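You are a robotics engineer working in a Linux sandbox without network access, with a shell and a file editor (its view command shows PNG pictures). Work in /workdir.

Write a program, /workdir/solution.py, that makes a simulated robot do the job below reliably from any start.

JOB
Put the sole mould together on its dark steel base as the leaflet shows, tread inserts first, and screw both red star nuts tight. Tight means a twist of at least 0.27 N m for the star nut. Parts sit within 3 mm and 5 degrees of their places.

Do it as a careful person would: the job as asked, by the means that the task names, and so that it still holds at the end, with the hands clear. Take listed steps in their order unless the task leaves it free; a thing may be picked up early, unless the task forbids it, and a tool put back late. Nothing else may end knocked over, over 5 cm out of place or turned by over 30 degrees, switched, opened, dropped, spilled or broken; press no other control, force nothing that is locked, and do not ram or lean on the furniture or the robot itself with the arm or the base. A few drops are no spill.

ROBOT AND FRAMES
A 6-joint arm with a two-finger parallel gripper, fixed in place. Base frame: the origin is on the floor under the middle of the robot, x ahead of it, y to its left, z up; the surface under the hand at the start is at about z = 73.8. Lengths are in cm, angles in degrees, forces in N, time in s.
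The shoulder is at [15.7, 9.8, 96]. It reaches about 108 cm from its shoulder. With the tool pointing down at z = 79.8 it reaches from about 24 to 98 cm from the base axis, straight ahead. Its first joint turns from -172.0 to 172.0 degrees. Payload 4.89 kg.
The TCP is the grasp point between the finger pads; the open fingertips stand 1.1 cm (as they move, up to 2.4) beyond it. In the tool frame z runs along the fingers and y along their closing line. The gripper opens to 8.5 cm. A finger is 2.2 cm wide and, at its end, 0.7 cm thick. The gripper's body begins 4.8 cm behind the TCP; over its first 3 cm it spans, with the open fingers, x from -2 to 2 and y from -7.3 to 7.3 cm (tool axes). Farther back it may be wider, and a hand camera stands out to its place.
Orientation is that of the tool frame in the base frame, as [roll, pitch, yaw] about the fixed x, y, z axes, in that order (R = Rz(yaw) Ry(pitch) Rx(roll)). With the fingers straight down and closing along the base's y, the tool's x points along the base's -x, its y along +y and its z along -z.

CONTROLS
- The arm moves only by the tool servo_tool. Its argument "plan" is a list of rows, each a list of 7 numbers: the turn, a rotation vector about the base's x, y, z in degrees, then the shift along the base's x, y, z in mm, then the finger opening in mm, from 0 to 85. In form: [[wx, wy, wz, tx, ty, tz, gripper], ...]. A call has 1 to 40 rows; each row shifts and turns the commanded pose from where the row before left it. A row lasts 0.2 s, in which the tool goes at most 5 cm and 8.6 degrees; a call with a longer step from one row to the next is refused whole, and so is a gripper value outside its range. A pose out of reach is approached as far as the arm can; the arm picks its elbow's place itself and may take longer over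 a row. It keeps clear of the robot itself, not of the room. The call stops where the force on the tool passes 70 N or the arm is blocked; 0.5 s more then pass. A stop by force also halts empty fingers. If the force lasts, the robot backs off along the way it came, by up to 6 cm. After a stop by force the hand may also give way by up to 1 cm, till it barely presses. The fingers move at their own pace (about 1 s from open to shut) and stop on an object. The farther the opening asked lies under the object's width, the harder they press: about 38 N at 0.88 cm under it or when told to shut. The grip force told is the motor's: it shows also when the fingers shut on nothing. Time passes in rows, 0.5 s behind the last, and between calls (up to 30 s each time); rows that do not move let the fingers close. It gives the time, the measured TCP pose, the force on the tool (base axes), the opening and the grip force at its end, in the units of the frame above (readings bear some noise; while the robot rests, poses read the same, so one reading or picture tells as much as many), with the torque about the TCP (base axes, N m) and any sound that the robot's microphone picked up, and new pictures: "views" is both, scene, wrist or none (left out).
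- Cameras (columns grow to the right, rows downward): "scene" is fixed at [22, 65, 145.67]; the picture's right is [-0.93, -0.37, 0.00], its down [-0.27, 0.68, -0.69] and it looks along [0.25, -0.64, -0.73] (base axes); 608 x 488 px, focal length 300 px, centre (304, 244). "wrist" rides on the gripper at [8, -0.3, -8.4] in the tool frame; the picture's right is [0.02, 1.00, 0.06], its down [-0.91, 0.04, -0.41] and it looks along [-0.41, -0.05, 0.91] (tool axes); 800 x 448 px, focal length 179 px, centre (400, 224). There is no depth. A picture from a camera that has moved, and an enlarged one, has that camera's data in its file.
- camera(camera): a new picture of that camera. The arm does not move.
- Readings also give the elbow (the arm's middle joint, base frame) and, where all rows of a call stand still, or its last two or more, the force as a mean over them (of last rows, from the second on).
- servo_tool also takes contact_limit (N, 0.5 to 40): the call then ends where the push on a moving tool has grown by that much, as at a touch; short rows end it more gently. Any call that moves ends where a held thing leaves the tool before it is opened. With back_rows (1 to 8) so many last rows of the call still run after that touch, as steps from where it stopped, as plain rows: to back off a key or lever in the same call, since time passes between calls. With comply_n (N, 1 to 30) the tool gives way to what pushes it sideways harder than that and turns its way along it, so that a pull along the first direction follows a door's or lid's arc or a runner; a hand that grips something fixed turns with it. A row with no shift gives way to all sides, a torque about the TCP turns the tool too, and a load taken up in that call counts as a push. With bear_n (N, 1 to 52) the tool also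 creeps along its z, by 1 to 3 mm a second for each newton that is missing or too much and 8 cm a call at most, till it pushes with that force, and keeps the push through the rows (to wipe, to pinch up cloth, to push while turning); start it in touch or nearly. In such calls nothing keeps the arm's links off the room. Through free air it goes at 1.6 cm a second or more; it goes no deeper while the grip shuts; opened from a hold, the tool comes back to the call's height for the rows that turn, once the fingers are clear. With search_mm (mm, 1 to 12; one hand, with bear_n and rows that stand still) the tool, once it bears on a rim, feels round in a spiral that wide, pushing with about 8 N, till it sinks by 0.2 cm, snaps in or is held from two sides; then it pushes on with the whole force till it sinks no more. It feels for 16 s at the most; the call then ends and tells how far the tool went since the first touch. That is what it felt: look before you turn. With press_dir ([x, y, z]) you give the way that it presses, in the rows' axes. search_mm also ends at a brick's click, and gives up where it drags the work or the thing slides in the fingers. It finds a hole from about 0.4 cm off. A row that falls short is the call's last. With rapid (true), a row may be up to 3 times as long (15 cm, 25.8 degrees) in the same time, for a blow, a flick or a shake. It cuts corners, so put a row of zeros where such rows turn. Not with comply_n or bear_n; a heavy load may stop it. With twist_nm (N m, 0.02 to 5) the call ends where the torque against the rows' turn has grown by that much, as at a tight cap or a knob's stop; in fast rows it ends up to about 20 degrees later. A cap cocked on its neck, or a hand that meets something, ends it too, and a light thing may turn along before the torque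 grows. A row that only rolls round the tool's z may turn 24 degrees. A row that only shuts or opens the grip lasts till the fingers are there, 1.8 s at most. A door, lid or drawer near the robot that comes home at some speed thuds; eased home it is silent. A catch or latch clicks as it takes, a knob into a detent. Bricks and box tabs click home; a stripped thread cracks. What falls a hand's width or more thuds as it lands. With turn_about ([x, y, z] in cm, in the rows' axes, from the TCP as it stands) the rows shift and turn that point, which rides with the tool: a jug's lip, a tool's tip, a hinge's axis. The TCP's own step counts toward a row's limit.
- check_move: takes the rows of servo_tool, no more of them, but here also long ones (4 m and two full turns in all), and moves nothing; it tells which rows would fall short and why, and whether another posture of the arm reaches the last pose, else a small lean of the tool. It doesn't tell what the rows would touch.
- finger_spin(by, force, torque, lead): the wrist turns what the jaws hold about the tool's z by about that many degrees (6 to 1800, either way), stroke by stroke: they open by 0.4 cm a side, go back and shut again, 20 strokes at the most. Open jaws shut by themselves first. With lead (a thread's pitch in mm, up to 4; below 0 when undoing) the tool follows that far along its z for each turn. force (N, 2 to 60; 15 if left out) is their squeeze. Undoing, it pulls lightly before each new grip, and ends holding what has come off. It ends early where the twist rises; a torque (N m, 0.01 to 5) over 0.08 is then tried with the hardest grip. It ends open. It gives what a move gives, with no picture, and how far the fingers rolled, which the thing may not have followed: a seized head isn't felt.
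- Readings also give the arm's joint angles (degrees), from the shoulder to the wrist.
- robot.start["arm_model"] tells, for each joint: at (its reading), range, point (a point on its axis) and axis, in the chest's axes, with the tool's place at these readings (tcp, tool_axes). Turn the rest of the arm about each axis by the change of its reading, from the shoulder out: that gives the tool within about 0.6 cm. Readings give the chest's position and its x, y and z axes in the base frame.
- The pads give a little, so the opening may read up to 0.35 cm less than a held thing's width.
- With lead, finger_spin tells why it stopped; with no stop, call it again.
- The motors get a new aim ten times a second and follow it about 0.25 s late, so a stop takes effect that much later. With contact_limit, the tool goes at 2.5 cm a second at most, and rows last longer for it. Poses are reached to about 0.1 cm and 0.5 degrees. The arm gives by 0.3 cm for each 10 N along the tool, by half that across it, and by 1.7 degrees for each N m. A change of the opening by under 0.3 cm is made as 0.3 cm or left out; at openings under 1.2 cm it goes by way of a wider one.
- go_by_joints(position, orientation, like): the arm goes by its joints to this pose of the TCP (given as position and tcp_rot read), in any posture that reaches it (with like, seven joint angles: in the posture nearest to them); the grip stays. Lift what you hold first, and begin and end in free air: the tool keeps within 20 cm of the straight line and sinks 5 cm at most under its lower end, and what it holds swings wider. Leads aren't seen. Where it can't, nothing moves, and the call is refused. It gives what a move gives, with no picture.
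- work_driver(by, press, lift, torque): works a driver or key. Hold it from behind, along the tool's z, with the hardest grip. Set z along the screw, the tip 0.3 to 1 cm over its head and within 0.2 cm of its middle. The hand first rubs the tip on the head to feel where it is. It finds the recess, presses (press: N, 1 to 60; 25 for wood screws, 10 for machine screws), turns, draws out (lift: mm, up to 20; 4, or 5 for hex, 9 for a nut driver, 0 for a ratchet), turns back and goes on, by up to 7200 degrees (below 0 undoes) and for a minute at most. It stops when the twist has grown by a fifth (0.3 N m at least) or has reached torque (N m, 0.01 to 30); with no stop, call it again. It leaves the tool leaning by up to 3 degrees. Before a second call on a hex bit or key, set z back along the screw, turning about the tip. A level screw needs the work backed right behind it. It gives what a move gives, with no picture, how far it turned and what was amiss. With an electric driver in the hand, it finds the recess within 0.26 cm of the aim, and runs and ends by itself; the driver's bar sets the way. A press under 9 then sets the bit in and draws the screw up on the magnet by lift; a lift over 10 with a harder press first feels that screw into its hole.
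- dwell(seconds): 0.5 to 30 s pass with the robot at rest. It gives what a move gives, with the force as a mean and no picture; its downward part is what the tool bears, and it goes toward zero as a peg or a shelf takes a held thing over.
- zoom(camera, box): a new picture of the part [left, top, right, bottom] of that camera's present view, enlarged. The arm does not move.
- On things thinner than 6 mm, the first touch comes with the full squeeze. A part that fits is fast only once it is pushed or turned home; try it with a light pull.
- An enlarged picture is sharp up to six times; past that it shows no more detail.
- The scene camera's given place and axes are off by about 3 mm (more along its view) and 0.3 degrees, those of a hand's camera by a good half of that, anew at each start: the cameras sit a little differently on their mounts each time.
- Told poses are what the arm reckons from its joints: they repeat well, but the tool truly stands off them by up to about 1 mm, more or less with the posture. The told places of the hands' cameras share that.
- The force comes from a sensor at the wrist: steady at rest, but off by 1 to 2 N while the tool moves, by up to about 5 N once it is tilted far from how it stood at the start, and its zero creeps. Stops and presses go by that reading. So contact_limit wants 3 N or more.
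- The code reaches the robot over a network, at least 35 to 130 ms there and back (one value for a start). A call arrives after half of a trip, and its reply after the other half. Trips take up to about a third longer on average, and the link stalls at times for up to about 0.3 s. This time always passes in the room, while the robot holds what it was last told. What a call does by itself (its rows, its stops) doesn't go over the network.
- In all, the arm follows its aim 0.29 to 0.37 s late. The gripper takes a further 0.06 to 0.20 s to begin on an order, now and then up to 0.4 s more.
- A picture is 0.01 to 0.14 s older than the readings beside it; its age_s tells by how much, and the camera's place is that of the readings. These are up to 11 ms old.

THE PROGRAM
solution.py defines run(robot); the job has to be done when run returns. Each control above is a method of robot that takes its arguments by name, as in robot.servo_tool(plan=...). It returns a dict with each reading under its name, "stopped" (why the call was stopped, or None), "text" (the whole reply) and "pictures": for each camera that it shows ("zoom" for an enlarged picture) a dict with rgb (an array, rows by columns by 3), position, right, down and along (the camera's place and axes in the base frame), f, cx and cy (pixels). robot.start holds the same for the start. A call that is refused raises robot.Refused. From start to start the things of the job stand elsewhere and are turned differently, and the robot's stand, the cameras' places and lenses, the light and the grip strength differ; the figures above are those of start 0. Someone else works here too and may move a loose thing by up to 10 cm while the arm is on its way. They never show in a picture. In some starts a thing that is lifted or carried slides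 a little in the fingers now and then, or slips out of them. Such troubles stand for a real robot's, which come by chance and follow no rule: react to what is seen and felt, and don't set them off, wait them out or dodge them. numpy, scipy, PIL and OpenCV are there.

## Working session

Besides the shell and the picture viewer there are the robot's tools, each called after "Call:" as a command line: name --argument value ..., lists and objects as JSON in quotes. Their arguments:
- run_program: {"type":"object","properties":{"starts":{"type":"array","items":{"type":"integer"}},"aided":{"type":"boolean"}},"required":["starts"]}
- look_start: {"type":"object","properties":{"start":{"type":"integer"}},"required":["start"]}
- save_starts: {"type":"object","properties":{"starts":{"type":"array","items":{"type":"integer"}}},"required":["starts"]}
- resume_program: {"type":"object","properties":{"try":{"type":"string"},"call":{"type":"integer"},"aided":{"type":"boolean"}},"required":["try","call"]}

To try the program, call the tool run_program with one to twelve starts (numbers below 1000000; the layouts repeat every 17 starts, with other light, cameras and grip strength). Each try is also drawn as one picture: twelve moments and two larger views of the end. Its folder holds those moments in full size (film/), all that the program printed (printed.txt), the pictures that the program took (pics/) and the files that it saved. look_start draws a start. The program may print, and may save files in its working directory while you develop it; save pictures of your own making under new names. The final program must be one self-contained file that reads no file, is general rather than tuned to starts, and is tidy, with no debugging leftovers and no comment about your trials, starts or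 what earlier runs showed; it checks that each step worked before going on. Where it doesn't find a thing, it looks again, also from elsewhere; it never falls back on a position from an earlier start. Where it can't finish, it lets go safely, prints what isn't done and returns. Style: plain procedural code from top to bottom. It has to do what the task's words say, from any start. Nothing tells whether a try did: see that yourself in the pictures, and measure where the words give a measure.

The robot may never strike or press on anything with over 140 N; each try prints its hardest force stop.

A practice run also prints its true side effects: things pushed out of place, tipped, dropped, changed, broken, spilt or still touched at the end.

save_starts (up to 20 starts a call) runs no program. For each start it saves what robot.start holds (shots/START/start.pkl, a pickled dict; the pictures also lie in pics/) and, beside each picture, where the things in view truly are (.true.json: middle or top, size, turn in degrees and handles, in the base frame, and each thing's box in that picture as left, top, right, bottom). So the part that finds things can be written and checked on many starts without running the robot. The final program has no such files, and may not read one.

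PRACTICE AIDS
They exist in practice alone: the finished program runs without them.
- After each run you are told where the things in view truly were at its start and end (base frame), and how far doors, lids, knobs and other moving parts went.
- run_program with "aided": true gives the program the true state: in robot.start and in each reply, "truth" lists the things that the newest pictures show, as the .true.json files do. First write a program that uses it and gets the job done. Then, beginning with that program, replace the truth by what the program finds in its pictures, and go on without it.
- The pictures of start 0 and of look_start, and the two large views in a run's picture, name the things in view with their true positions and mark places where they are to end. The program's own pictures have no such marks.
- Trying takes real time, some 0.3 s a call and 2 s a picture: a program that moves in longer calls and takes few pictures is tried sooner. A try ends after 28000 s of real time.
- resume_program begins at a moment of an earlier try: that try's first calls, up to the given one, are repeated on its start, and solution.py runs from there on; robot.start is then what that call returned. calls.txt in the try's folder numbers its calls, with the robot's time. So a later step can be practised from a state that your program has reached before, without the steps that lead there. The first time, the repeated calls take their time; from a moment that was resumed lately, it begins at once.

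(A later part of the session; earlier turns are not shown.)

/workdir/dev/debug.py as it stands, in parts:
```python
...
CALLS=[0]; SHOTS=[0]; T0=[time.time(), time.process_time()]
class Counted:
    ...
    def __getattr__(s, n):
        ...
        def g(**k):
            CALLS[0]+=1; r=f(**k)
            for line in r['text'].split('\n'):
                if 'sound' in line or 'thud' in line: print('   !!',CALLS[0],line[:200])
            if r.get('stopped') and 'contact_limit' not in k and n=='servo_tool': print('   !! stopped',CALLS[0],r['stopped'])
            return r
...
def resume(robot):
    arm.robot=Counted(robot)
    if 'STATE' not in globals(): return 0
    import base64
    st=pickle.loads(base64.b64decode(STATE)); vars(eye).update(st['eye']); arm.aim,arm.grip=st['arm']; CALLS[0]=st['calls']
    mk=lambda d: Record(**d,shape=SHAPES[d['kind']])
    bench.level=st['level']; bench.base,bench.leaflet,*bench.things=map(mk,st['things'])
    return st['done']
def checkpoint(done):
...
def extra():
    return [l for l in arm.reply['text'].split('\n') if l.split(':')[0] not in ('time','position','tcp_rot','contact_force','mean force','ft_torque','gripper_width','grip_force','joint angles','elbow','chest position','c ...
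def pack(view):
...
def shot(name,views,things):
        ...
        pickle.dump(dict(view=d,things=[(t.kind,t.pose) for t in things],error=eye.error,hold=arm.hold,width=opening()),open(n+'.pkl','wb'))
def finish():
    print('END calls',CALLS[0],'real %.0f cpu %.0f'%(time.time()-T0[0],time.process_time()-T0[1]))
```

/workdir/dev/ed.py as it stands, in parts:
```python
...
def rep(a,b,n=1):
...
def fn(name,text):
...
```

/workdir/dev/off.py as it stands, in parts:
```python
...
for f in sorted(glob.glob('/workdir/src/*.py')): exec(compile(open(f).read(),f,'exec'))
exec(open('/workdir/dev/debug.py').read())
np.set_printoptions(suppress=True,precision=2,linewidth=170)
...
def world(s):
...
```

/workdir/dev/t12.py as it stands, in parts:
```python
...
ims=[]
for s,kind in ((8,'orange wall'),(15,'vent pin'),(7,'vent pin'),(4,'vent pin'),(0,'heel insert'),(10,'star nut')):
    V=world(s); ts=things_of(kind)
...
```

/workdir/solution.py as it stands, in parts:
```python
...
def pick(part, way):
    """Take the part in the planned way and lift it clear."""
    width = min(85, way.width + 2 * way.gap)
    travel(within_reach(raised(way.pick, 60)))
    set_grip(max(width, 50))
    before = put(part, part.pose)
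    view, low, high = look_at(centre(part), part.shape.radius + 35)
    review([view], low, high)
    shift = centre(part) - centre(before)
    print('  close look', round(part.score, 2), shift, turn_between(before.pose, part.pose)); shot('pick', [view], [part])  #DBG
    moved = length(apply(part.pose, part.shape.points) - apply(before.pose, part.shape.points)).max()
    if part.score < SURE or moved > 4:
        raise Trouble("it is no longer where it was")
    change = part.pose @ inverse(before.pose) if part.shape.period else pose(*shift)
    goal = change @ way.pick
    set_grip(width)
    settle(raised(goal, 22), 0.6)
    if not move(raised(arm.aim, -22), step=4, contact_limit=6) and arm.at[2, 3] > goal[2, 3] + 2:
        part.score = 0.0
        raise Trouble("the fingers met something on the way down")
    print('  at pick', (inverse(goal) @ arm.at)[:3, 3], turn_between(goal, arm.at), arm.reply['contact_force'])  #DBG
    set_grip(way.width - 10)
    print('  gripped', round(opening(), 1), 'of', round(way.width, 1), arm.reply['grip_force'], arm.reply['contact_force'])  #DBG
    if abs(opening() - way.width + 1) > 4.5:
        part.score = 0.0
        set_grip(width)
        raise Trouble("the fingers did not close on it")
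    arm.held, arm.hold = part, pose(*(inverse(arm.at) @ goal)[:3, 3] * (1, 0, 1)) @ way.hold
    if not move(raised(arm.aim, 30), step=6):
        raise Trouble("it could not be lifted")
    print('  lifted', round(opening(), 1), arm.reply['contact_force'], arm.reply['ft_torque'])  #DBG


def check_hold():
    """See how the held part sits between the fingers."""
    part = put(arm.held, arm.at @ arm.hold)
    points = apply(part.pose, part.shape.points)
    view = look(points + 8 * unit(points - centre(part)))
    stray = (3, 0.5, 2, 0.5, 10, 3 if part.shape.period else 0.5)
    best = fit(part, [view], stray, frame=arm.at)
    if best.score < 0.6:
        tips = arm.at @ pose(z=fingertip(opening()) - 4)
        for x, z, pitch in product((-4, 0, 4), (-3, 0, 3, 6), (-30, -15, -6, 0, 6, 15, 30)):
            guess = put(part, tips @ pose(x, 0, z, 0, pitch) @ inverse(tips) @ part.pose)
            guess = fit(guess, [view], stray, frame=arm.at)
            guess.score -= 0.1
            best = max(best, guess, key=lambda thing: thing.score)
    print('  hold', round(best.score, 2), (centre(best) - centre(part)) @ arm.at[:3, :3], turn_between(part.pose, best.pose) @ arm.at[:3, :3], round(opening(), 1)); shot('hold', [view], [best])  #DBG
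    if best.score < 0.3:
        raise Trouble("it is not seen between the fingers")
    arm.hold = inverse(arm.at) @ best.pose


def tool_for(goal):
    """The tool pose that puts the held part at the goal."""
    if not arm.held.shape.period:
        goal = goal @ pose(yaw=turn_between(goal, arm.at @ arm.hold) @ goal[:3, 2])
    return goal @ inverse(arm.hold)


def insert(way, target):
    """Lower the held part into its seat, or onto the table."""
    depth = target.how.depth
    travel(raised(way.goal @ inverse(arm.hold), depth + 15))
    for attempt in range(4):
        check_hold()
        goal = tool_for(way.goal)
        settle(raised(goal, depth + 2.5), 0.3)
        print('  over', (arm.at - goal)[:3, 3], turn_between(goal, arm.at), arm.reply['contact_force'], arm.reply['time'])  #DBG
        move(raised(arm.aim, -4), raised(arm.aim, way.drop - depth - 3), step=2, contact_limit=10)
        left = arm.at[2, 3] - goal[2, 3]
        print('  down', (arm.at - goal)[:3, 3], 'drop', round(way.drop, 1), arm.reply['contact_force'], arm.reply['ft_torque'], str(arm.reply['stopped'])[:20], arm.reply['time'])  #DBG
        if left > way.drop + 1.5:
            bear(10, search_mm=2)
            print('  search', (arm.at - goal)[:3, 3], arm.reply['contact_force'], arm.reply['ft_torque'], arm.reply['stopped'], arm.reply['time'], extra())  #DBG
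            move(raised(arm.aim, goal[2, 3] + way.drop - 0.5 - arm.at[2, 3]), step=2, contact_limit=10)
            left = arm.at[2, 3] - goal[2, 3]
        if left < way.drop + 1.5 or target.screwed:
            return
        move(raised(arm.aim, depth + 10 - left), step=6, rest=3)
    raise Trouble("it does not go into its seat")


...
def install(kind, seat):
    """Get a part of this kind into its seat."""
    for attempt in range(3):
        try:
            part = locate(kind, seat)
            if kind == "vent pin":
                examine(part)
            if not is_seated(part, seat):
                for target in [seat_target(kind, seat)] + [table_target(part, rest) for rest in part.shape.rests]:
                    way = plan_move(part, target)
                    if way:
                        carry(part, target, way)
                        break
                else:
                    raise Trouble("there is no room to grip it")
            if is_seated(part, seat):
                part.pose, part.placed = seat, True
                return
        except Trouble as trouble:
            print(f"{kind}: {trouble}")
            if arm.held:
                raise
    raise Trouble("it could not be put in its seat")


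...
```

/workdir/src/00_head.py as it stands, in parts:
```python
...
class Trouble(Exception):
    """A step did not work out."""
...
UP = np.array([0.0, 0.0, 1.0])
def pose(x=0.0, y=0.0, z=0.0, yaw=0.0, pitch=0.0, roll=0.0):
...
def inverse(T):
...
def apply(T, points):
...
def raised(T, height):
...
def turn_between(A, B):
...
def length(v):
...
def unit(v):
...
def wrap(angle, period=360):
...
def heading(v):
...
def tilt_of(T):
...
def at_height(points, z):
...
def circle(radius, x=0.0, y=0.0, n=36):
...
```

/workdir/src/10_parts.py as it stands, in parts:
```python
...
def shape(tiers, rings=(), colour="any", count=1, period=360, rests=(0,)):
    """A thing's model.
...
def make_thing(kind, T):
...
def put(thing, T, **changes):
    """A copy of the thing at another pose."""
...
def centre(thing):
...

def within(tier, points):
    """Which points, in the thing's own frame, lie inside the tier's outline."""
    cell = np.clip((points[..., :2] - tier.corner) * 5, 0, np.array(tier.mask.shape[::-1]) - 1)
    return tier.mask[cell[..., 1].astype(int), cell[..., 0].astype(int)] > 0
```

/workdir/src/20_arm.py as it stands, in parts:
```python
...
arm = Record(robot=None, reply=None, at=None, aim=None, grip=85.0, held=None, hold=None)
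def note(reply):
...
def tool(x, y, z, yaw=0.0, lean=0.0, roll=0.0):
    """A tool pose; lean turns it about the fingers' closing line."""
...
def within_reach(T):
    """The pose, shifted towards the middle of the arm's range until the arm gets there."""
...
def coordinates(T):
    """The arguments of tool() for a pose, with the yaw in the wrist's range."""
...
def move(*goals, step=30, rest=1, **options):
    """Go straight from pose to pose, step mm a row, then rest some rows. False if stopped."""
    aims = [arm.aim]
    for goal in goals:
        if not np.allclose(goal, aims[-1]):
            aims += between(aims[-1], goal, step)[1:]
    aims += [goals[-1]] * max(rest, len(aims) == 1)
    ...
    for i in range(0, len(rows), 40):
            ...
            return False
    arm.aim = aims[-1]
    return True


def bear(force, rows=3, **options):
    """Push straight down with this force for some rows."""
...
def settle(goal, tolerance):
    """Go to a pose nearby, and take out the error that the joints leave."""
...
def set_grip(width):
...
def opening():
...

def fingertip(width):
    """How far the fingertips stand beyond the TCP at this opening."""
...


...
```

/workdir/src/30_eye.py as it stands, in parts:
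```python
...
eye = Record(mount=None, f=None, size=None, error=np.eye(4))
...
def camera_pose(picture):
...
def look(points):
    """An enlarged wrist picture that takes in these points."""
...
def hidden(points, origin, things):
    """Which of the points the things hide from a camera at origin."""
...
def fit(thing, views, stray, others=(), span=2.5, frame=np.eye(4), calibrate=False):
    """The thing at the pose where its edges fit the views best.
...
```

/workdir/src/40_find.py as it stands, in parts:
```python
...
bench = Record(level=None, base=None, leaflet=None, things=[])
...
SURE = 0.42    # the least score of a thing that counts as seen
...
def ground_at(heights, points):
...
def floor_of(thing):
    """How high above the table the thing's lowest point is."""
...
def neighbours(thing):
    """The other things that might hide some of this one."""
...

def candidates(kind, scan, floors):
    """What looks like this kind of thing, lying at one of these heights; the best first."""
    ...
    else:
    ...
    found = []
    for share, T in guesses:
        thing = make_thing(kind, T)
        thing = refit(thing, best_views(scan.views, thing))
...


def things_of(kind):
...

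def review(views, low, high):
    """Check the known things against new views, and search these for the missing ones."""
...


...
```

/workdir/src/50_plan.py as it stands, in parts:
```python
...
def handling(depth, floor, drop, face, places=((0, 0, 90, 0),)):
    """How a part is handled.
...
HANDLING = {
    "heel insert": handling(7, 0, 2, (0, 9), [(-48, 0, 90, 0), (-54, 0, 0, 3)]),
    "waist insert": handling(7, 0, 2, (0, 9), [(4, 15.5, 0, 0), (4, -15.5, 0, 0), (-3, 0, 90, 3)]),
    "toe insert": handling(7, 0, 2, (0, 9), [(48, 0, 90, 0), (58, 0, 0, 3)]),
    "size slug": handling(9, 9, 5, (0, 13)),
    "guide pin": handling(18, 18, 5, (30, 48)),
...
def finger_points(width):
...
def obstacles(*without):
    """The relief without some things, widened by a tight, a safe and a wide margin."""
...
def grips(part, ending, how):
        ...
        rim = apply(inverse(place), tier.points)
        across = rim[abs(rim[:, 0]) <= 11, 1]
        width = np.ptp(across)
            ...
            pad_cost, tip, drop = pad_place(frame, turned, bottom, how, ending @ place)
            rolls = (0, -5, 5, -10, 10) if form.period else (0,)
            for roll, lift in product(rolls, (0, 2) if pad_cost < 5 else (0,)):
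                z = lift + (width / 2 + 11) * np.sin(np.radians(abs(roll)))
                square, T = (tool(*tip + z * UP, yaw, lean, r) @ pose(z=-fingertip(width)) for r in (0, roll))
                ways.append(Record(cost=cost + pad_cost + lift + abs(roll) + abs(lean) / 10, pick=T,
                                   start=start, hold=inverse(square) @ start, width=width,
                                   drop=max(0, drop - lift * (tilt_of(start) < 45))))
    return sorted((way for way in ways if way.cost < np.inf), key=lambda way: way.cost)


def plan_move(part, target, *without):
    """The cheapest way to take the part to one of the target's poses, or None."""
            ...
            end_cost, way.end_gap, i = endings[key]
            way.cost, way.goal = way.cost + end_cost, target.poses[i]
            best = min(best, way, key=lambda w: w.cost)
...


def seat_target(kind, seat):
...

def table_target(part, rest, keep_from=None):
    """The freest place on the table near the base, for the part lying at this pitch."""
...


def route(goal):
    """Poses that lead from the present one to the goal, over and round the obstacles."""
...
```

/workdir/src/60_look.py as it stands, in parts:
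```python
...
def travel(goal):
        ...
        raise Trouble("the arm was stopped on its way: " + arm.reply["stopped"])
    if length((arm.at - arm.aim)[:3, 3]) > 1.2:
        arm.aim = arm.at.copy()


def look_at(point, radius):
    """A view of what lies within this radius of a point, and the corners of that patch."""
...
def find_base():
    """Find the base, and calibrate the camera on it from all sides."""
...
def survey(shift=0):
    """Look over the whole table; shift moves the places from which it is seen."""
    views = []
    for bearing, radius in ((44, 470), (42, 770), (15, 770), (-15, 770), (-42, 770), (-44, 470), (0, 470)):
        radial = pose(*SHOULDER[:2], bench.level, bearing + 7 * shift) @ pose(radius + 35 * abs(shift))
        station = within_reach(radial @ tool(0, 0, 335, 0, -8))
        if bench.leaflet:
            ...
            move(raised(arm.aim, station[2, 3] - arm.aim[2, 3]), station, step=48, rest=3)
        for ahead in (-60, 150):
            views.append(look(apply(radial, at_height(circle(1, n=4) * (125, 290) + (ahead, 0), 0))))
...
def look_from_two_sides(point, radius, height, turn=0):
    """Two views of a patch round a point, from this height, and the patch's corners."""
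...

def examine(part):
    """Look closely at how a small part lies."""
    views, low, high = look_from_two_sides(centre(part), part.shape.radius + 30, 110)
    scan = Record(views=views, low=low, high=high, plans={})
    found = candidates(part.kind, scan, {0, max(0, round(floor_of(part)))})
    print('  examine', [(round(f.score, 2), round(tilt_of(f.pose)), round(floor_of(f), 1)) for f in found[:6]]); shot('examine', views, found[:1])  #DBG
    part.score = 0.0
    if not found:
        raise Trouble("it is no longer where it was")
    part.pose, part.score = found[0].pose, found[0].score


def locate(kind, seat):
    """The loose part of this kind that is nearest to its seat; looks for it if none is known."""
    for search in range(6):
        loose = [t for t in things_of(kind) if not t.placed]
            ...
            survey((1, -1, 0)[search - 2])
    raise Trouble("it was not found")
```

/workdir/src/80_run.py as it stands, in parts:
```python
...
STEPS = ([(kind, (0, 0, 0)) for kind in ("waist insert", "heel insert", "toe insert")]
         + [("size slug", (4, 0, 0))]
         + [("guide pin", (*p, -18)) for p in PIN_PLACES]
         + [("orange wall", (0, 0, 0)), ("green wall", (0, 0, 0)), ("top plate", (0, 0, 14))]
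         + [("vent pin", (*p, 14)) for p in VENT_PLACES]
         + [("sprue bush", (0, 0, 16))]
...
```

View /workdir/pics/a.png

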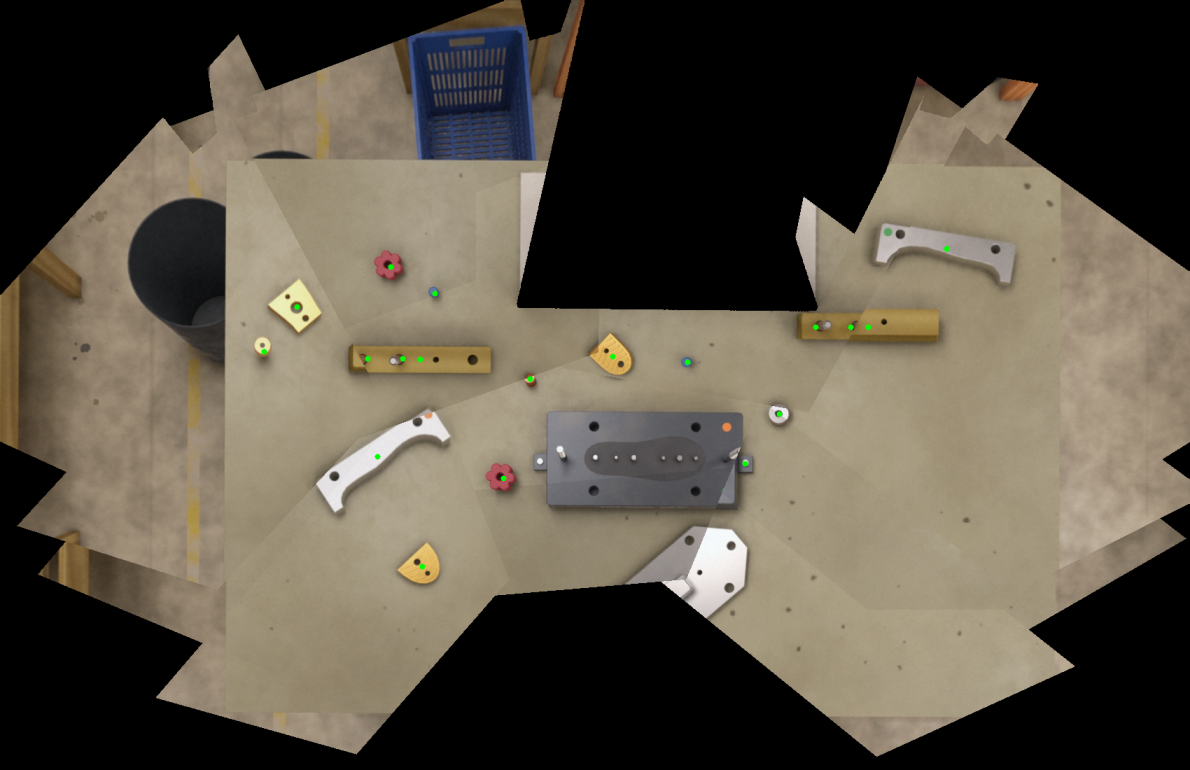

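```bash
cd /workdir/dev && python - <<'E'
from ed import *
rep('< 6.5:','< 5.5:')
rep('((44, 470), (42, 770), (15, 770), (-15, 770), (-42, 770), (-44, 470), (0, 470))','((48, 430), (42, 770), (15, 770), (-15, 770), (-42, 770), (-48, 430), (0, 410))')
rep('tool(0, 0, 335, 0, -8)','tool(0, 0, 335, 0, -4)')
rep('for ahead in (-60, 150):','for ahead in (-90, 140):')
rep('''    arm.aim = aims[-1]
    return True''','''    drifted = rest >= 3 and length((arm.at - aims[-1])[:3, 3]) > 1.2
    arm.aim = arm.at.copy() if drifted else aims[-1]
    return True''')
rep('''    if length((arm.at - arm.aim)[:3, 3]) > 1.2:
        arm.aim = arm.at.copy()
''','')
rep('''def fingertip(width):''','''def holding():
    return opening() > arm.grip + 4


def fingertip(width):''')
rep('def table_target(part, rest, keep_from=None):','def table_target(part, rest):')
rep('''            rolls = (0, -5, 5, -10, 10) if form.period else (0,)
            for roll, lift in product(rolls, (0, 2) if pad_cost < 5 else (0,)):
                z = lift + (width / 2 + 11) * np.sin(np.radians(abs(roll)))
                square, T = (tool(*tip + z * UP, yaw, lean, r) @ pose(z=-fingertip(width)) for r in (0, roll))
                ways.append(Record(cost=cost + pad_cost + lift + abs(roll) + abs(lean) / 10, pick=T,
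''','''            rolls = (0, -5, 5, -10, 10) if form.period else (0,)
            slides = (0,) if form.period or lean else (0, -7, 7)
            for roll, slide, lift in product(rolls, slides, (0, 2) if pad_cost < 5 else (0,)):
                z = lift + (width / 2 + 11) * np.sin(np.radians(abs(roll)))
                square, T = (tool(*tip + z * UP, yaw, lean, r) @ pose(slide, 0, -fingertip(width))
                             for r in (0, roll))
                awkward = lift + abs(roll) + abs(slide) + abs(lean) / 10
                ways.append(Record(cost=cost + pad_cost + awkward, pick=T,
''')
rep('''def route(goal):''','''def drag_target(part):
    """A place a little way off, to which a wall can be dragged by one of its ends."""
    room = obstacles(part)
    points = apply(part.pose, part.shape.points)
    shifts = at_height(circle(35), 0)
    crowding = [sum((ground_at(heights, points + share * shift) > bench.level + 1).sum() * weight
                    for share in (0.3, 0.6, 1) for heights, weight in ((room.tight, 20), (room.wide, 1)))
                for shift in shifts]
    ends = [(x, 5 * np.sign(part.shape.middle[1]), 0, 0) for x in (-90, 90)]
    return Record(poses=[pose(*shifts[np.argmin(crowding)]) @ part.pose], floor=bench.level,
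                  how=handling(0, 0, 0, (0, 14), ends), screwed=False)


def lies_over(upper, lower):
    """Whether some of one thing is straight above the other."""
    return any(hidden(apply(a.pose, a.shape.points), centre(a) + far * UP, [b]).any()
               for a, b, far in ((upper, lower, -5000), (lower, upper, 5000)))


def first_plan(part, targets, *without):
    """The part's move to the first target that it can be taken to, else to the table."""
    for target in targets + [table_target(part, rest) for rest in part.shape.rests]:
        way = plan_move(part, target, *without)
        if way:
            return way
    return None


def route(goal):''')
rep('''            way.cost, way.goal = way.cost + end_cost, target.poses[i]''','''            way.cost, way.goal, way.target = way.cost + end_cost, target.poses[i], target''')
rep('across = rim[abs(rim[:, 0]) <= 11, 1]','across = rim[(abs(rim[:, :2]) <= (11, 45)).all(1), 1]')
E
cat > ../src/70_act.py <<'E'

# ---------------------------------------------------------------- handling parts

PITCH = 1.5      # of the studs' thread
TORQUE = 0.42    # N m; a star nut is tight from 0.27 on


def grip(part, way):
    """Take a last look at the part, and close the fingers on it in the planned way."""
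    width = min(85, way.width + 2 * way.gap)
    travel(within_reach(raised(way.pick, 60)))
    set_grip(max(width, 50))
    before = put(part, part.pose)
    view, low, high = look_at(centre(part), part.shape.radius + 35)
    review([view], low, high)
    shift = centre(part) - centre(before)
    print('  close look', round(part.score, 2), shift, turn_between(before.pose, part.pose)); shot('pick', [view], [part])  #DBG
    if part.score < SURE or distance_to(part, before.pose) > 4:
        raise Trouble("it is no longer where it was")
    change = part.pose @ inverse(before.pose) if part.shape.period else pose(*shift)
    goal = change @ way.pick
    set_grip(width)
    settle(raised(goal, 22), 0.6)
    if not move(raised(arm.aim, -22), step=4, contact_limit=6) and arm.at[2, 3] > goal[2, 3] + 2:
        part.score = 0.0
        raise Trouble("the fingers met something on the way down")
    print('  at pick', (inverse(goal) @ arm.at)[:3, 3], turn_between(goal, arm.at), arm.reply['contact_force'])  #DBG
    set_grip(way.width - 10)
    print('  gripped', round(opening(), 1), 'of', round(way.width, 1), arm.reply['grip_force'], arm.reply['contact_force'])  #DBG
    if abs(opening() - way.width + 1) > 4.5:
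        part.score = 0.0
        set_grip(width)
        raise Trouble("the fingers did not close on it")
    arm.held, arm.hold = part, pose(*(inverse(arm.at) @ goal)[:3, 3] * (1, 0, 1)) @ way.hold


def let_go(gap=3):
    arm.held.pose, arm.held = arm.at @ arm.hold, None
    set_grip(opening() + 2 * gap + 1)
    move(raised(arm.aim, 10), within_reach(raised(arm.aim, 50)), step=20, rest=3)


def check_hold():
    """See how the held part sits between the fingers."""
    if not holding():
        raise Trouble("it slipped out of the fingers")
    part = put(arm.held, arm.at @ arm.hold)
    points = apply(part.pose, part.shape.points)
    view = look(points + 8 * unit(points - centre(part)))
    stray = (3, 0.5, 2, 0.5, 10, 3 if part.shape.period else 0.5)
    best = fit(part, [view], stray, frame=arm.at)
    if best.score < 0.75:
        tips = arm.at @ pose(z=fingertip(opening()) - 4)
        for x, z, pitch in product((-4, 0, 4), (-3, 0, 3, 6), (-30, -15, -6, 0, 6, 15, 30)):
            guess = put(part, tips @ pose(x, 0, z, 0, pitch) @ inverse(tips) @ part.pose)
            guess = fit(guess, [view], stray, frame=arm.at)
            guess.score -= 0.1
            best = max(best, guess, key=lambda thing: thing.score)
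    print('  hold', round(best.score, 2), (centre(best) - centre(part)) @ arm.at[:3, :3], turn_between(part.pose, best.pose) @ arm.at[:3, :3], round(opening(), 1)); shot('hold', [view], [best])  #DBG
    if best.score < 0.3:
        raise Trouble("it is not seen between the fingers")
    arm.hold = inverse(arm.at) @ best.pose


def tool_for(goal):
    """The tool pose that puts the held part at the goal."""
    if not arm.held.shape.period:
        goal = goal @ pose(yaw=turn_between(goal, arm.at @ arm.hold) @ goal[:3, 2])
    return goal @ inverse(arm.hold)


def insert(way):
    """Lower the held part into its seat, or onto the table."""
    target, depth = way.target, way.target.how.depth
    for attempt in range(4):
        check_hold()
        goal = tool_for(way.goal)
        drop = max(way.drop, target.floor + 1 - apply(goal, finger_points(round(way.width)))[:, 2].min())
        askew = tilt_of(arm.hold) < 177 or abs(arm.hold[0, 3]) > 1.8
        if drop > target.how.drop + 2 or tilt_of(goal) < 120 or target.screwed and askew:
            raise Trouble("it has shifted too far in the fingers")
        settle(raised(goal, depth + 2.5), 0.3)
        print('  over', (arm.at - goal)[:3, 3], turn_between(goal, arm.at), arm.reply['contact_force'], arm.reply['time'])  #DBG
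        move(raised(arm.aim, -2), raised(arm.aim, drop - depth - 3), step=2, contact_limit=10)
        left = arm.at[2, 3] - goal[2, 3]
        print('  down', (arm.at - goal)[:3, 3], 'drop', round(drop, 1), arm.reply['contact_force'], arm.reply['ft_torque'], str(arm.reply['stopped'])[:40], arm.reply['time'])  #DBG
        if left > drop + 1.5 and holding():
            bear(10, search_mm=2)
            print('  search', (arm.at - goal)[:3, 3], arm.reply['contact_force'], arm.reply['ft_torque'], arm.reply['time'], extra())  #DBG
            move(raised(arm.aim, goal[2, 3] + drop - 0.5 - arm.at[2, 3]), step=2, contact_limit=10)
            left = arm.at[2, 3] - goal[2, 3]
        if holding() and (left < drop + 1.5 or target.screwed):
            return
        move(raised(arm.aim, depth + 10 - left), step=6, rest=3)
    raise Trouble("it does not go into its seat")


def set_down(way):
    """After a mishap, put what is still held back where it was taken, and open the fingers."""
    print('  set down', holding(), opening(), arm.at[:3, 3], arm.reply['time'], CALLS[0])  #DBG
    arm.held.score = 0.0
    if holding() and move(*route(raised(way.pick, 35)), rest=3):
        miss = centre(put(arm.held, way.start)) - centre(put(arm.held, way.pick @ arm.hold))
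        settle(pose(*miss[:2], 35) @ way.pick, 0.4)
    if holding():
        move(raised(arm.aim, bench.level - arm.aim[2, 3]), step=3, contact_limit=6)
    let_go()


def spin(angle, **options):
    """Screw the nut under the hand down by this angle. False if it stiffened before that."""
    while angle > 30:
        reply = note(arm.robot.finger_spin(by=min(angle, 1800), lead=PITCH, **options))
        print('  spin', arm.at[2, 3] - arm.aim[2, 3], reply['time'], opening(), reply['ft_torque'], extra())  #DBG
        arm.aim, arm.grip = arm.at.copy(), opening()
        if reply["stopped"]:
            return False
        angle -= max(30, reply["fingers rolled"])
    return True


def check_place(part, goal):
    """See whether the part that was just let go lies at the goal; else look closer."""
    view, _, _ = look_at(centre(put(part, goal)), part.shape.radius + 15)
    guesses = [put(part, goal @ pose(yaw=yaw)) for yaw in range(0, 60 if part.kind == "star nut" else 1, 10)]
    fits = [fit(guess, [view], (3, 3, 0.01, 0.01, 0.01, 5), neighbours(guess)) for guess in guesses]
    seen = max(fits, key=lambda thing: thing.score)
    print('  after', round(seen.score, 2), centre(seen) - centre(guesses[0]), turn_between(goal, seen.pose)); shot('after', [view], [seen])  #DBG
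    part.pose, part.score = seen.pose, seen.score
    if not is_at(part, goal):
        examine(part)


def carry(part, way):
    """Take the part to its target; a star nut is run down to a little short of its seat."""
    print(part.kind, 't', arm.reply['time'], 'calls', CALLS[0], 'at', centre(part), 'tilt', round(tilt_of(part.pose)), 'cost', round(way.cost, 1), 'pick', coordinates(way.pick), 'gaps', way.gap, way.end_gap, 'put', coordinates(way.goal @ inverse(way.hold)), 'depth', way.target.how.depth)  #DBG
    grip(part, way)
    try:
        if not move(raised(arm.aim, 30), step=6):
            raise Trouble("it could not be lifted")
        print('  lifted', round(opening(), 1), arm.reply['contact_force'], arm.reply['ft_torque'])  #DBG
        travel(raised(way.goal @ inverse(arm.hold), way.target.how.depth + 15))
        insert(way)
    except Trouble:
        set_down(way)
        raise
    if way.target.screwed:
        spin(360 * (way.target.how.depth - 2) / PITCH)
    let_go(min(3, way.end_gap))
    check_place(part, way.goal)


def drag(wall):
    """Pull a wall along the table, away from what keeps the fingers off its middle."""
    way = plan_move(wall, drag_target(wall))
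    if not way:
        raise Trouble("there is no room to grip it")
    print('drag', coordinates(way.pick), (way.goal - way.start)[:3, 3])  #DBG
    grip(wall, way)
    move(pose(*(way.goal - way.start)[:2, 3], 0.5) @ arm.aim, step=4, contact_limit=12)
    let_go()


def move_on(part, targets, tries=3):
    """Make one move that brings the part nearer to a target, or that clears its way."""
    if part.kind == "vent pin":
        examine(part)
    near = [t for t in neighbours(part) if t.kind in HANDLING and not t.placed]
    in_the_way = [t for t in near if lies_over(t, part)]
    way = None if in_the_way else first_plan(part, targets)
    if not way and not in_the_way:
        in_the_way = [t for t in near if first_plan(part, targets, t)]
    if way:
        carry(part, way)
    elif part.kind.endswith("wall") and not in_the_way:
        drag(part)
    elif near and tries:
        move_on((in_the_way + near)[0], [], tries - 1)
    else:
        raise Trouble("there is no room to grip it")


def install(kind, seat):
    """Get a part of this kind into its seat."""
    for attempt in range(10):
        part = locate(kind, seat)
        if is_at(part, seat):
            part.placed = True
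            part.pose = part.pose if kind == "star nut" else seat
            return
        try:
            move_on(part, [seat_target(kind, seat)])
        except Trouble as trouble:
            print(f"{kind}: {trouble}; trying again")
    raise Trouble(f"the {kind} could not be put in its seat")


def tighten(seat):
    """Screw the star nut on this seat tight."""
    nut = min(things_of("star nut"), key=lambda t: distance_to(t, seat))
    turn = wrap(heading(nut.pose[:, 0]) - heading(seat[:3, 3]), 60) + heading(seat[:3, 3])
    over = tool(*seat[:2, 3], seat[2, 3] + 9 + fingertip(36), turn)
    travel(raised(over, 25))
    set_grip(50)
    settle(raised(over, 16), 0.3)
    if not move(raised(arm.aim, -16), step=4, contact_limit=8):
        raise Trouble("the fingers met something on the way down to a star nut")
    arm.held, arm.hold = nut, inverse(arm.at) @ nut.pose
    tight = not spin(3000, torque=TORQUE) and "torque asked" in arm.reply["stopped"]
    let_go()
    check_place(nut, seat)
    return tight and is_at(nut, seat)


def tighten_both(seats):
    """Tighten the nuts in turn, until each has also held the torque after the other."""
    results = []
    for seat in seats * 4:
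        results.append(tighten(seat))
        if results[-3:] == [True] * 3:
            return
    raise Trouble("the star nuts do not come tight")

E
python - <<'E'
from ed import *
rep('''def within(tier, points):''','''def distance_to(thing, T):
    """How far the thing stands off the pose T, leaving aside turns that do not change it."""
    period = thing.shape.period
    points = thing.shape.points if period > 60 else thing.shape.points * UP
    return min(length(apply(thing.pose, points) - apply(T @ pose(yaw=yaw), points)).max()
               for yaw in range(0, 360, period or 360))


def within(tier, points):''')
rep('''def review(views''','''def is_at(thing, T):
    return thing.score >= SURE and distance_to(thing, T) < 2.2


def review(views''')
fn('examine','''
def examine(part):
    """Look closely at how a part lies."""
    radius = part.shape.radius
    views, low, high = look_from_two_sides(centre(part), radius + 30, 100 + radius)
    scan = Record(views=views, low=low, high=high, plans={})
    found = candidates(part.kind, scan, {0, max(0, round(floor_of(part)))}, [part.pose])
    twins = [t for t in things_of(part.kind) if t is not part]
    found = [f for f in found if all(length(centre(f) - centre(t)) > 12 for t in twins)]
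    print('  examine', [(round(float(f.score), 2), round(tilt_of(f.pose)), round(float(floor_of(f)), 1)) for f in found[:4]]); shot('examine', views, found[:1])  #DBG
    part.score = 0.0
    if not found:
        raise Trouble("it is no longer where it was")
    part.pose, part.score = found[0].pose, found[0].score
''')
rep('def candidates(kind, scan, floors):','def candidates(kind, scan, floors, expected=()):')
rep('''    for share, T in guesses:
        thing = make_thing(kind, T)''','''    for share, T in guesses + [(1, T) for T in expected]:
        thing = make_thing(kind, T)''')
rep('raise Trouble("it was not found")','raise Trouble(f"no loose {kind} was found")')
fn('run','''
def prepare(robot):
    """Calibrate the camera, and find what is on the table."""
    picture = robot.start["pictures"]["wrist"]
    eye.mount, eye.error = inverse(arm.at) @ camera_pose(picture), np.eye(4)
    eye.f, eye.size = picture["f"], np.array(picture["rgb"].shape[1::-1])
    bench.leaflet, bench.things = None, []
    find_base()
    survey()


def withdraw():
    """Set down what may still be held, and take the hand clear of the work."""
    if arm.held:
        move(raised(arm.aim, bench.level - arm.aim[2, 3]), step=3, contact_limit=6)
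        let_go()
    move(within_reach(raised(arm.aim, max(0, 950 - arm.aim[2, 3]))), rest=3)


def run(robot):
    arm.robot = robot
    note(robot.start)
    arm.aim, arm.grip, arm.held = arm.at.copy(), 85.0, None
    done = 0
    done = resume(robot)  #DBG
    try:
        prepare(robot)
        for kind, place in STEPS[done:]:
            checkpoint(done)  #DBG
            install(kind, bench.base.pose @ pose(*place))
            done += 1
        checkpoint(done)  #DBG
        tighten_both([bench.base.pose @ pose(*place) for _, place in STEPS[-2:]])
        print("The mould is assembled and both star nuts are tight.")
    except (Trouble, robot.Refused) as trouble:
        left = [kind for kind, _ in STEPS[done:]] + ["tightening the nuts"]
        print(f"Stopped: {trouble}. Not done: {', '.join(left)}.")
    withdraw()
    finish()  #DBG
''')
s=open('/workdir/dev/debug.py').read()
s=s.replace("    import base64\n","    import base64\n    globals()['prepare']=lambda r: None\n")
s=s.replace("and n=='servo_tool'","and 'bear_n' not in k and n=='servo_tool'")
s=s.replace("def finish():\n","""LOG=[]; _print=print
def print(*a):
    line=' '.join(map(str,a)); open('log.txt','a').write(line+'\\n')
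    if line.startswith(('Stopped','The mould','END')) or 'trying again' in line: _print(line[:110])
def finish():
""")
open('/workdir/dev/debug.py','w').write(s)
E
cat > t8.py <<'E'
from off import *
def examine(p): pass
def carry(part,way):
    c=coordinates(way.pick); e=coordinates(way.goal@inverse(way.hold)); i=int(way.target.how.depth==0)
    if i or abs(c[4:]).max()>1 or way.gap<3 or way.end_gap<3 or way.cost>14: out.append(f'{part.kind}:{i} lean {c[4]:.0f}/{c[5]:.0f}>{e[4]:.0f} gap {way.gap}/{way.end_gap} drop {way.drop:.1f} c {way.cost:.0f}')
    part.pose=way.goal
def drag(w):
    way=plan_move(w,drag_target(w)); out.append(f'drag {(way.goal-way.start)[:2,3]} w {way.width:.1f}'); w.pose=way.goal
print=_print
for s in map(int,sys.argv[1:]):
    world(s); t0=time.time(); out=[]
    for kind,place in STEPS: install(kind,bench.base.pose@pose(*place))
    print(s,round(time.time()-t0),'; '.join(out))
E
(python t8.py 0 1 2 3 4 5 6 7 8 > /tmp/a.txt 2>&1 &) ; python t8.py 9 10 11 12 13 14 15 16; sleep 15; cat /tmp/a.txt
```

```text
Traceback (most recent call last):
  File "/workdir/dev/t8.py", line 9, in <module>
    print=_print
          ^^^^^^
NameError: name '_print' is not defined. Did you mean: 'print'?Traceback (most recent call last):
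  File "/workdir/dev/t8.py", line 9, in <module>
    print=_print
          ^^^^^^
NameError: name '_print' is not defined. Did you mean: 'print'?
```

```bash
cd /workdir/dev && tail -5 debug.py; grep -n "def finish" debug.py; ls -la debug.py
```

```text
def print(*a):
    line=' '.join(map(str,a)); open('log.txt','a').write(line+'\n')
    if line.startswith(('Stopped','The mould','END')) or 'trying again' in line: _print(line[:110])
def finish():
    print('END calls',CALLS[0],'real %.0f cpu %.0f'%(time.time()-T0[0],time.process_time()-T0[1]))
54:def finish():
-rw-r--r-- 1 agent agent 3544 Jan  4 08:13 debug.py
```

```bash
cd /workdir/dev && sed -i "s#^exec(open('/workdir/dev/debug.py').read())#&; print=_print#" off.py && sed -i "s/^print=_print/import off; off.carry=carry; off.drag=drag; off.examine=examine/" t8.py && (python t8.py 0 1 2 3 4 5 6 7 8 > /tmp/a.txt 2>&1 &) ; python t8.py 9 10 11 12 13 14 15 16; sleep 15; cat /tmp/a.txt
```

```text
9 6 green wall:0 lean 10/0>10 gap 6/6 drop 5.1 c 13; collar:0 lean 10/0>10 gap 6/6 drop 0.0 c 7
10 7 waist insert:0 lean -0/-10>0 gap 6/6 drop 0.0 c 16; vent pin:0 lean -10/0>-10 gap 3/6 drop 0.0 c 12; star nut:1 lean -20/-0>-20 gap 6/6 drop 0.0 c 9
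11 6 guide pin:0 lean -20/0>-20 gap 6/6 drop 0.0 c 8
12 6 waist insert:0 lean -10/0>-10 gap 6/6 drop 0.0 c 11
13 6 vent pin:1 lean 53/0>-37 gap 6/6 drop 2.3 c 23; vent pin:0 lean 37/0>-53 gap 6/6 drop 3.7 c 22; collar:0 lean -30/0>-30 gap 6/6 drop 0.0 c 14
14 6 waist insert:0 lean 30/-5>30 gap 6/6 drop 0.0 c 19
15 8 heel insert:0 lean -20/-5>-20 gap 6/6 drop 0.0 c 19; guide pin:0 lean -10/-0>-10 gap 6/6 drop 0.0 c 6; star nut:1 lean -0/0>-0 gap 6/6 drop 0.0 c 3; vent pin:1 lean 0/0>0 gap 6/6 drop 0.0 c 3; vent pin:0 lean 37/0>-53 gap 6/6 drop 3.7 c 22
16 6 size slug:0 lean -10/-0>-10 gap 3/6 drop 4.7 c 12; vent pin:0 lean -10/0>-10 gap 6/6 drop 0.0 c 7
0 7 heel insert:1 lean -30/10>-30 gap 6/6 drop 0.0 c 28; sprue bush:0 lean -20/0>-20 gap 6/6 drop 1.7 c 10
1 6 heel insert:0 lean 0/5>0 gap 6/6 drop 0.0 c 11; orange wall:0 lean -0/5>0 gap 3/6 drop 5.0 c 13
2 6 toe insert:0 lean 0/5>-0 gap 6/3 drop 0.0 c 14; green wall:0 lean -20/-0>-20 gap 6/6 drop 5.2 c 18
3 6 waist insert:0 lean -30/10>-30 gap 6/6 drop 0.0 c 29; vent pin:1 lean -0/-0>0 gap 6/6 drop 0.0 c 3; vent pin:0 lean 37/0>-53 gap 6/6 drop 3.7 c 22
4 7 vent pin:1 lean 0/-0>4 gap 6/6 drop 0.0 c 3
5 7 toe insert:0 lean 10/-10>10 gap 3/6 drop 0.0 c 24; collar:0 lean -30/-0>-30 gap 6/6 drop 0.0 c 14
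6 6 toe insert:0 lean -20/0>-20 gap 6/3 drop 0.0 c 17; vent pin:1 lean 53/0>-37 gap 6/6 drop 2.3 c 23; vent pin:0 lean 37/0>-53 gap 6/6 drop 3.7 c 22
orange wall: there is no room to grip it; trying again
orange wall: there is no room to grip it; trying again
orange wall: there is no room to grip it; trying again
orange wall: there is no room to grip it; trying again
orange wall: there is no room to grip it; trying again
orange wall: there is no room to grip it; trying again
orange wall: there is no room to grip it; trying again
orange wall: there is no room to grip it; trying again
orange wall: there is no room to grip it; trying again
orange wall: there is no room to grip it; trying again
Traceback (most recent call last):
  File "/workdir/dev/t8.py", line 12, in <module>
    for kind,place in STEPS: install(kind,bench.base.pose@pose(*place))
                             ~~~~~~~^^^^^^^^^^^^^^^^^^^^^^^^^^^^^^^^^^^
  File "/workdir/src/70_act.py", line 195, in install
    raise Trouble(f"the {kind} could not be put in its seat")
off.Trouble: the orange wall could not be put in its seat
```

```bash
cd /workdir/dev && cat > t14.py <<'E'
from off import *
world(7); v=max(things_of('vent pin'),key=lambda t:floor_of(t)<10 and floor_of(t)); w=things_of('orange wall')[0]
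print(centre(v),floor_of(v),lies_over(v,w),lies_over(w,v),first_plan(v,[]) is not None)
E
python t14.py
```

```text
[657.9  240.19 762.5 ] 5.699838112832708 True True True
```

```bash
cd /workdir/dev && python - <<'E'
from ed import *
fn('lies_over','''
def lies_over(upper, lower):
    """Whether some of one thing is straight above the other."""
    overlap = any(hidden(apply(a.pose, a.shape.points), centre(a) + far * UP, [b]).any()
                  for a, b, far in ((upper, lower, -5000), (lower, upper, 5000)))
    return overlap and centre(upper)[2] > centre(lower)[2]
''')
rep('awkward = lift + abs(roll) +','awkward = lift + 1.5 * abs(roll) +')
E
python t8.py 7 8 1 2 10; cd .. && python build.py
```

```text
7 6 vent pin:1 lean 0/0>-1 gap 6/6 drop 0.0 c 3
8 8 drag [-35.   0.] w 17.9
1 6 heel insert:0 lean 10/0>10 gap 6/3 drop 0.0 c 11; orange wall:0 lean -0/-0>0 gap 1.6/3 drop 5.0 c 13
2 6 toe insert:0 lean 0/5>-0 gap 6/3 drop 0.0 c 16; green wall:0 lean -20/-0>-20 gap 6/6 drop 5.2 c 18
10 7 waist insert:0 lean -0/-10>0 gap 6/6 drop 0.0 c 21; vent pin:0 lean -10/0>-10 gap 3/6 drop 0.0 c 12; star nut:1 lean -20/-0>-20 gap 6/6 drop 0.0 c 9
```

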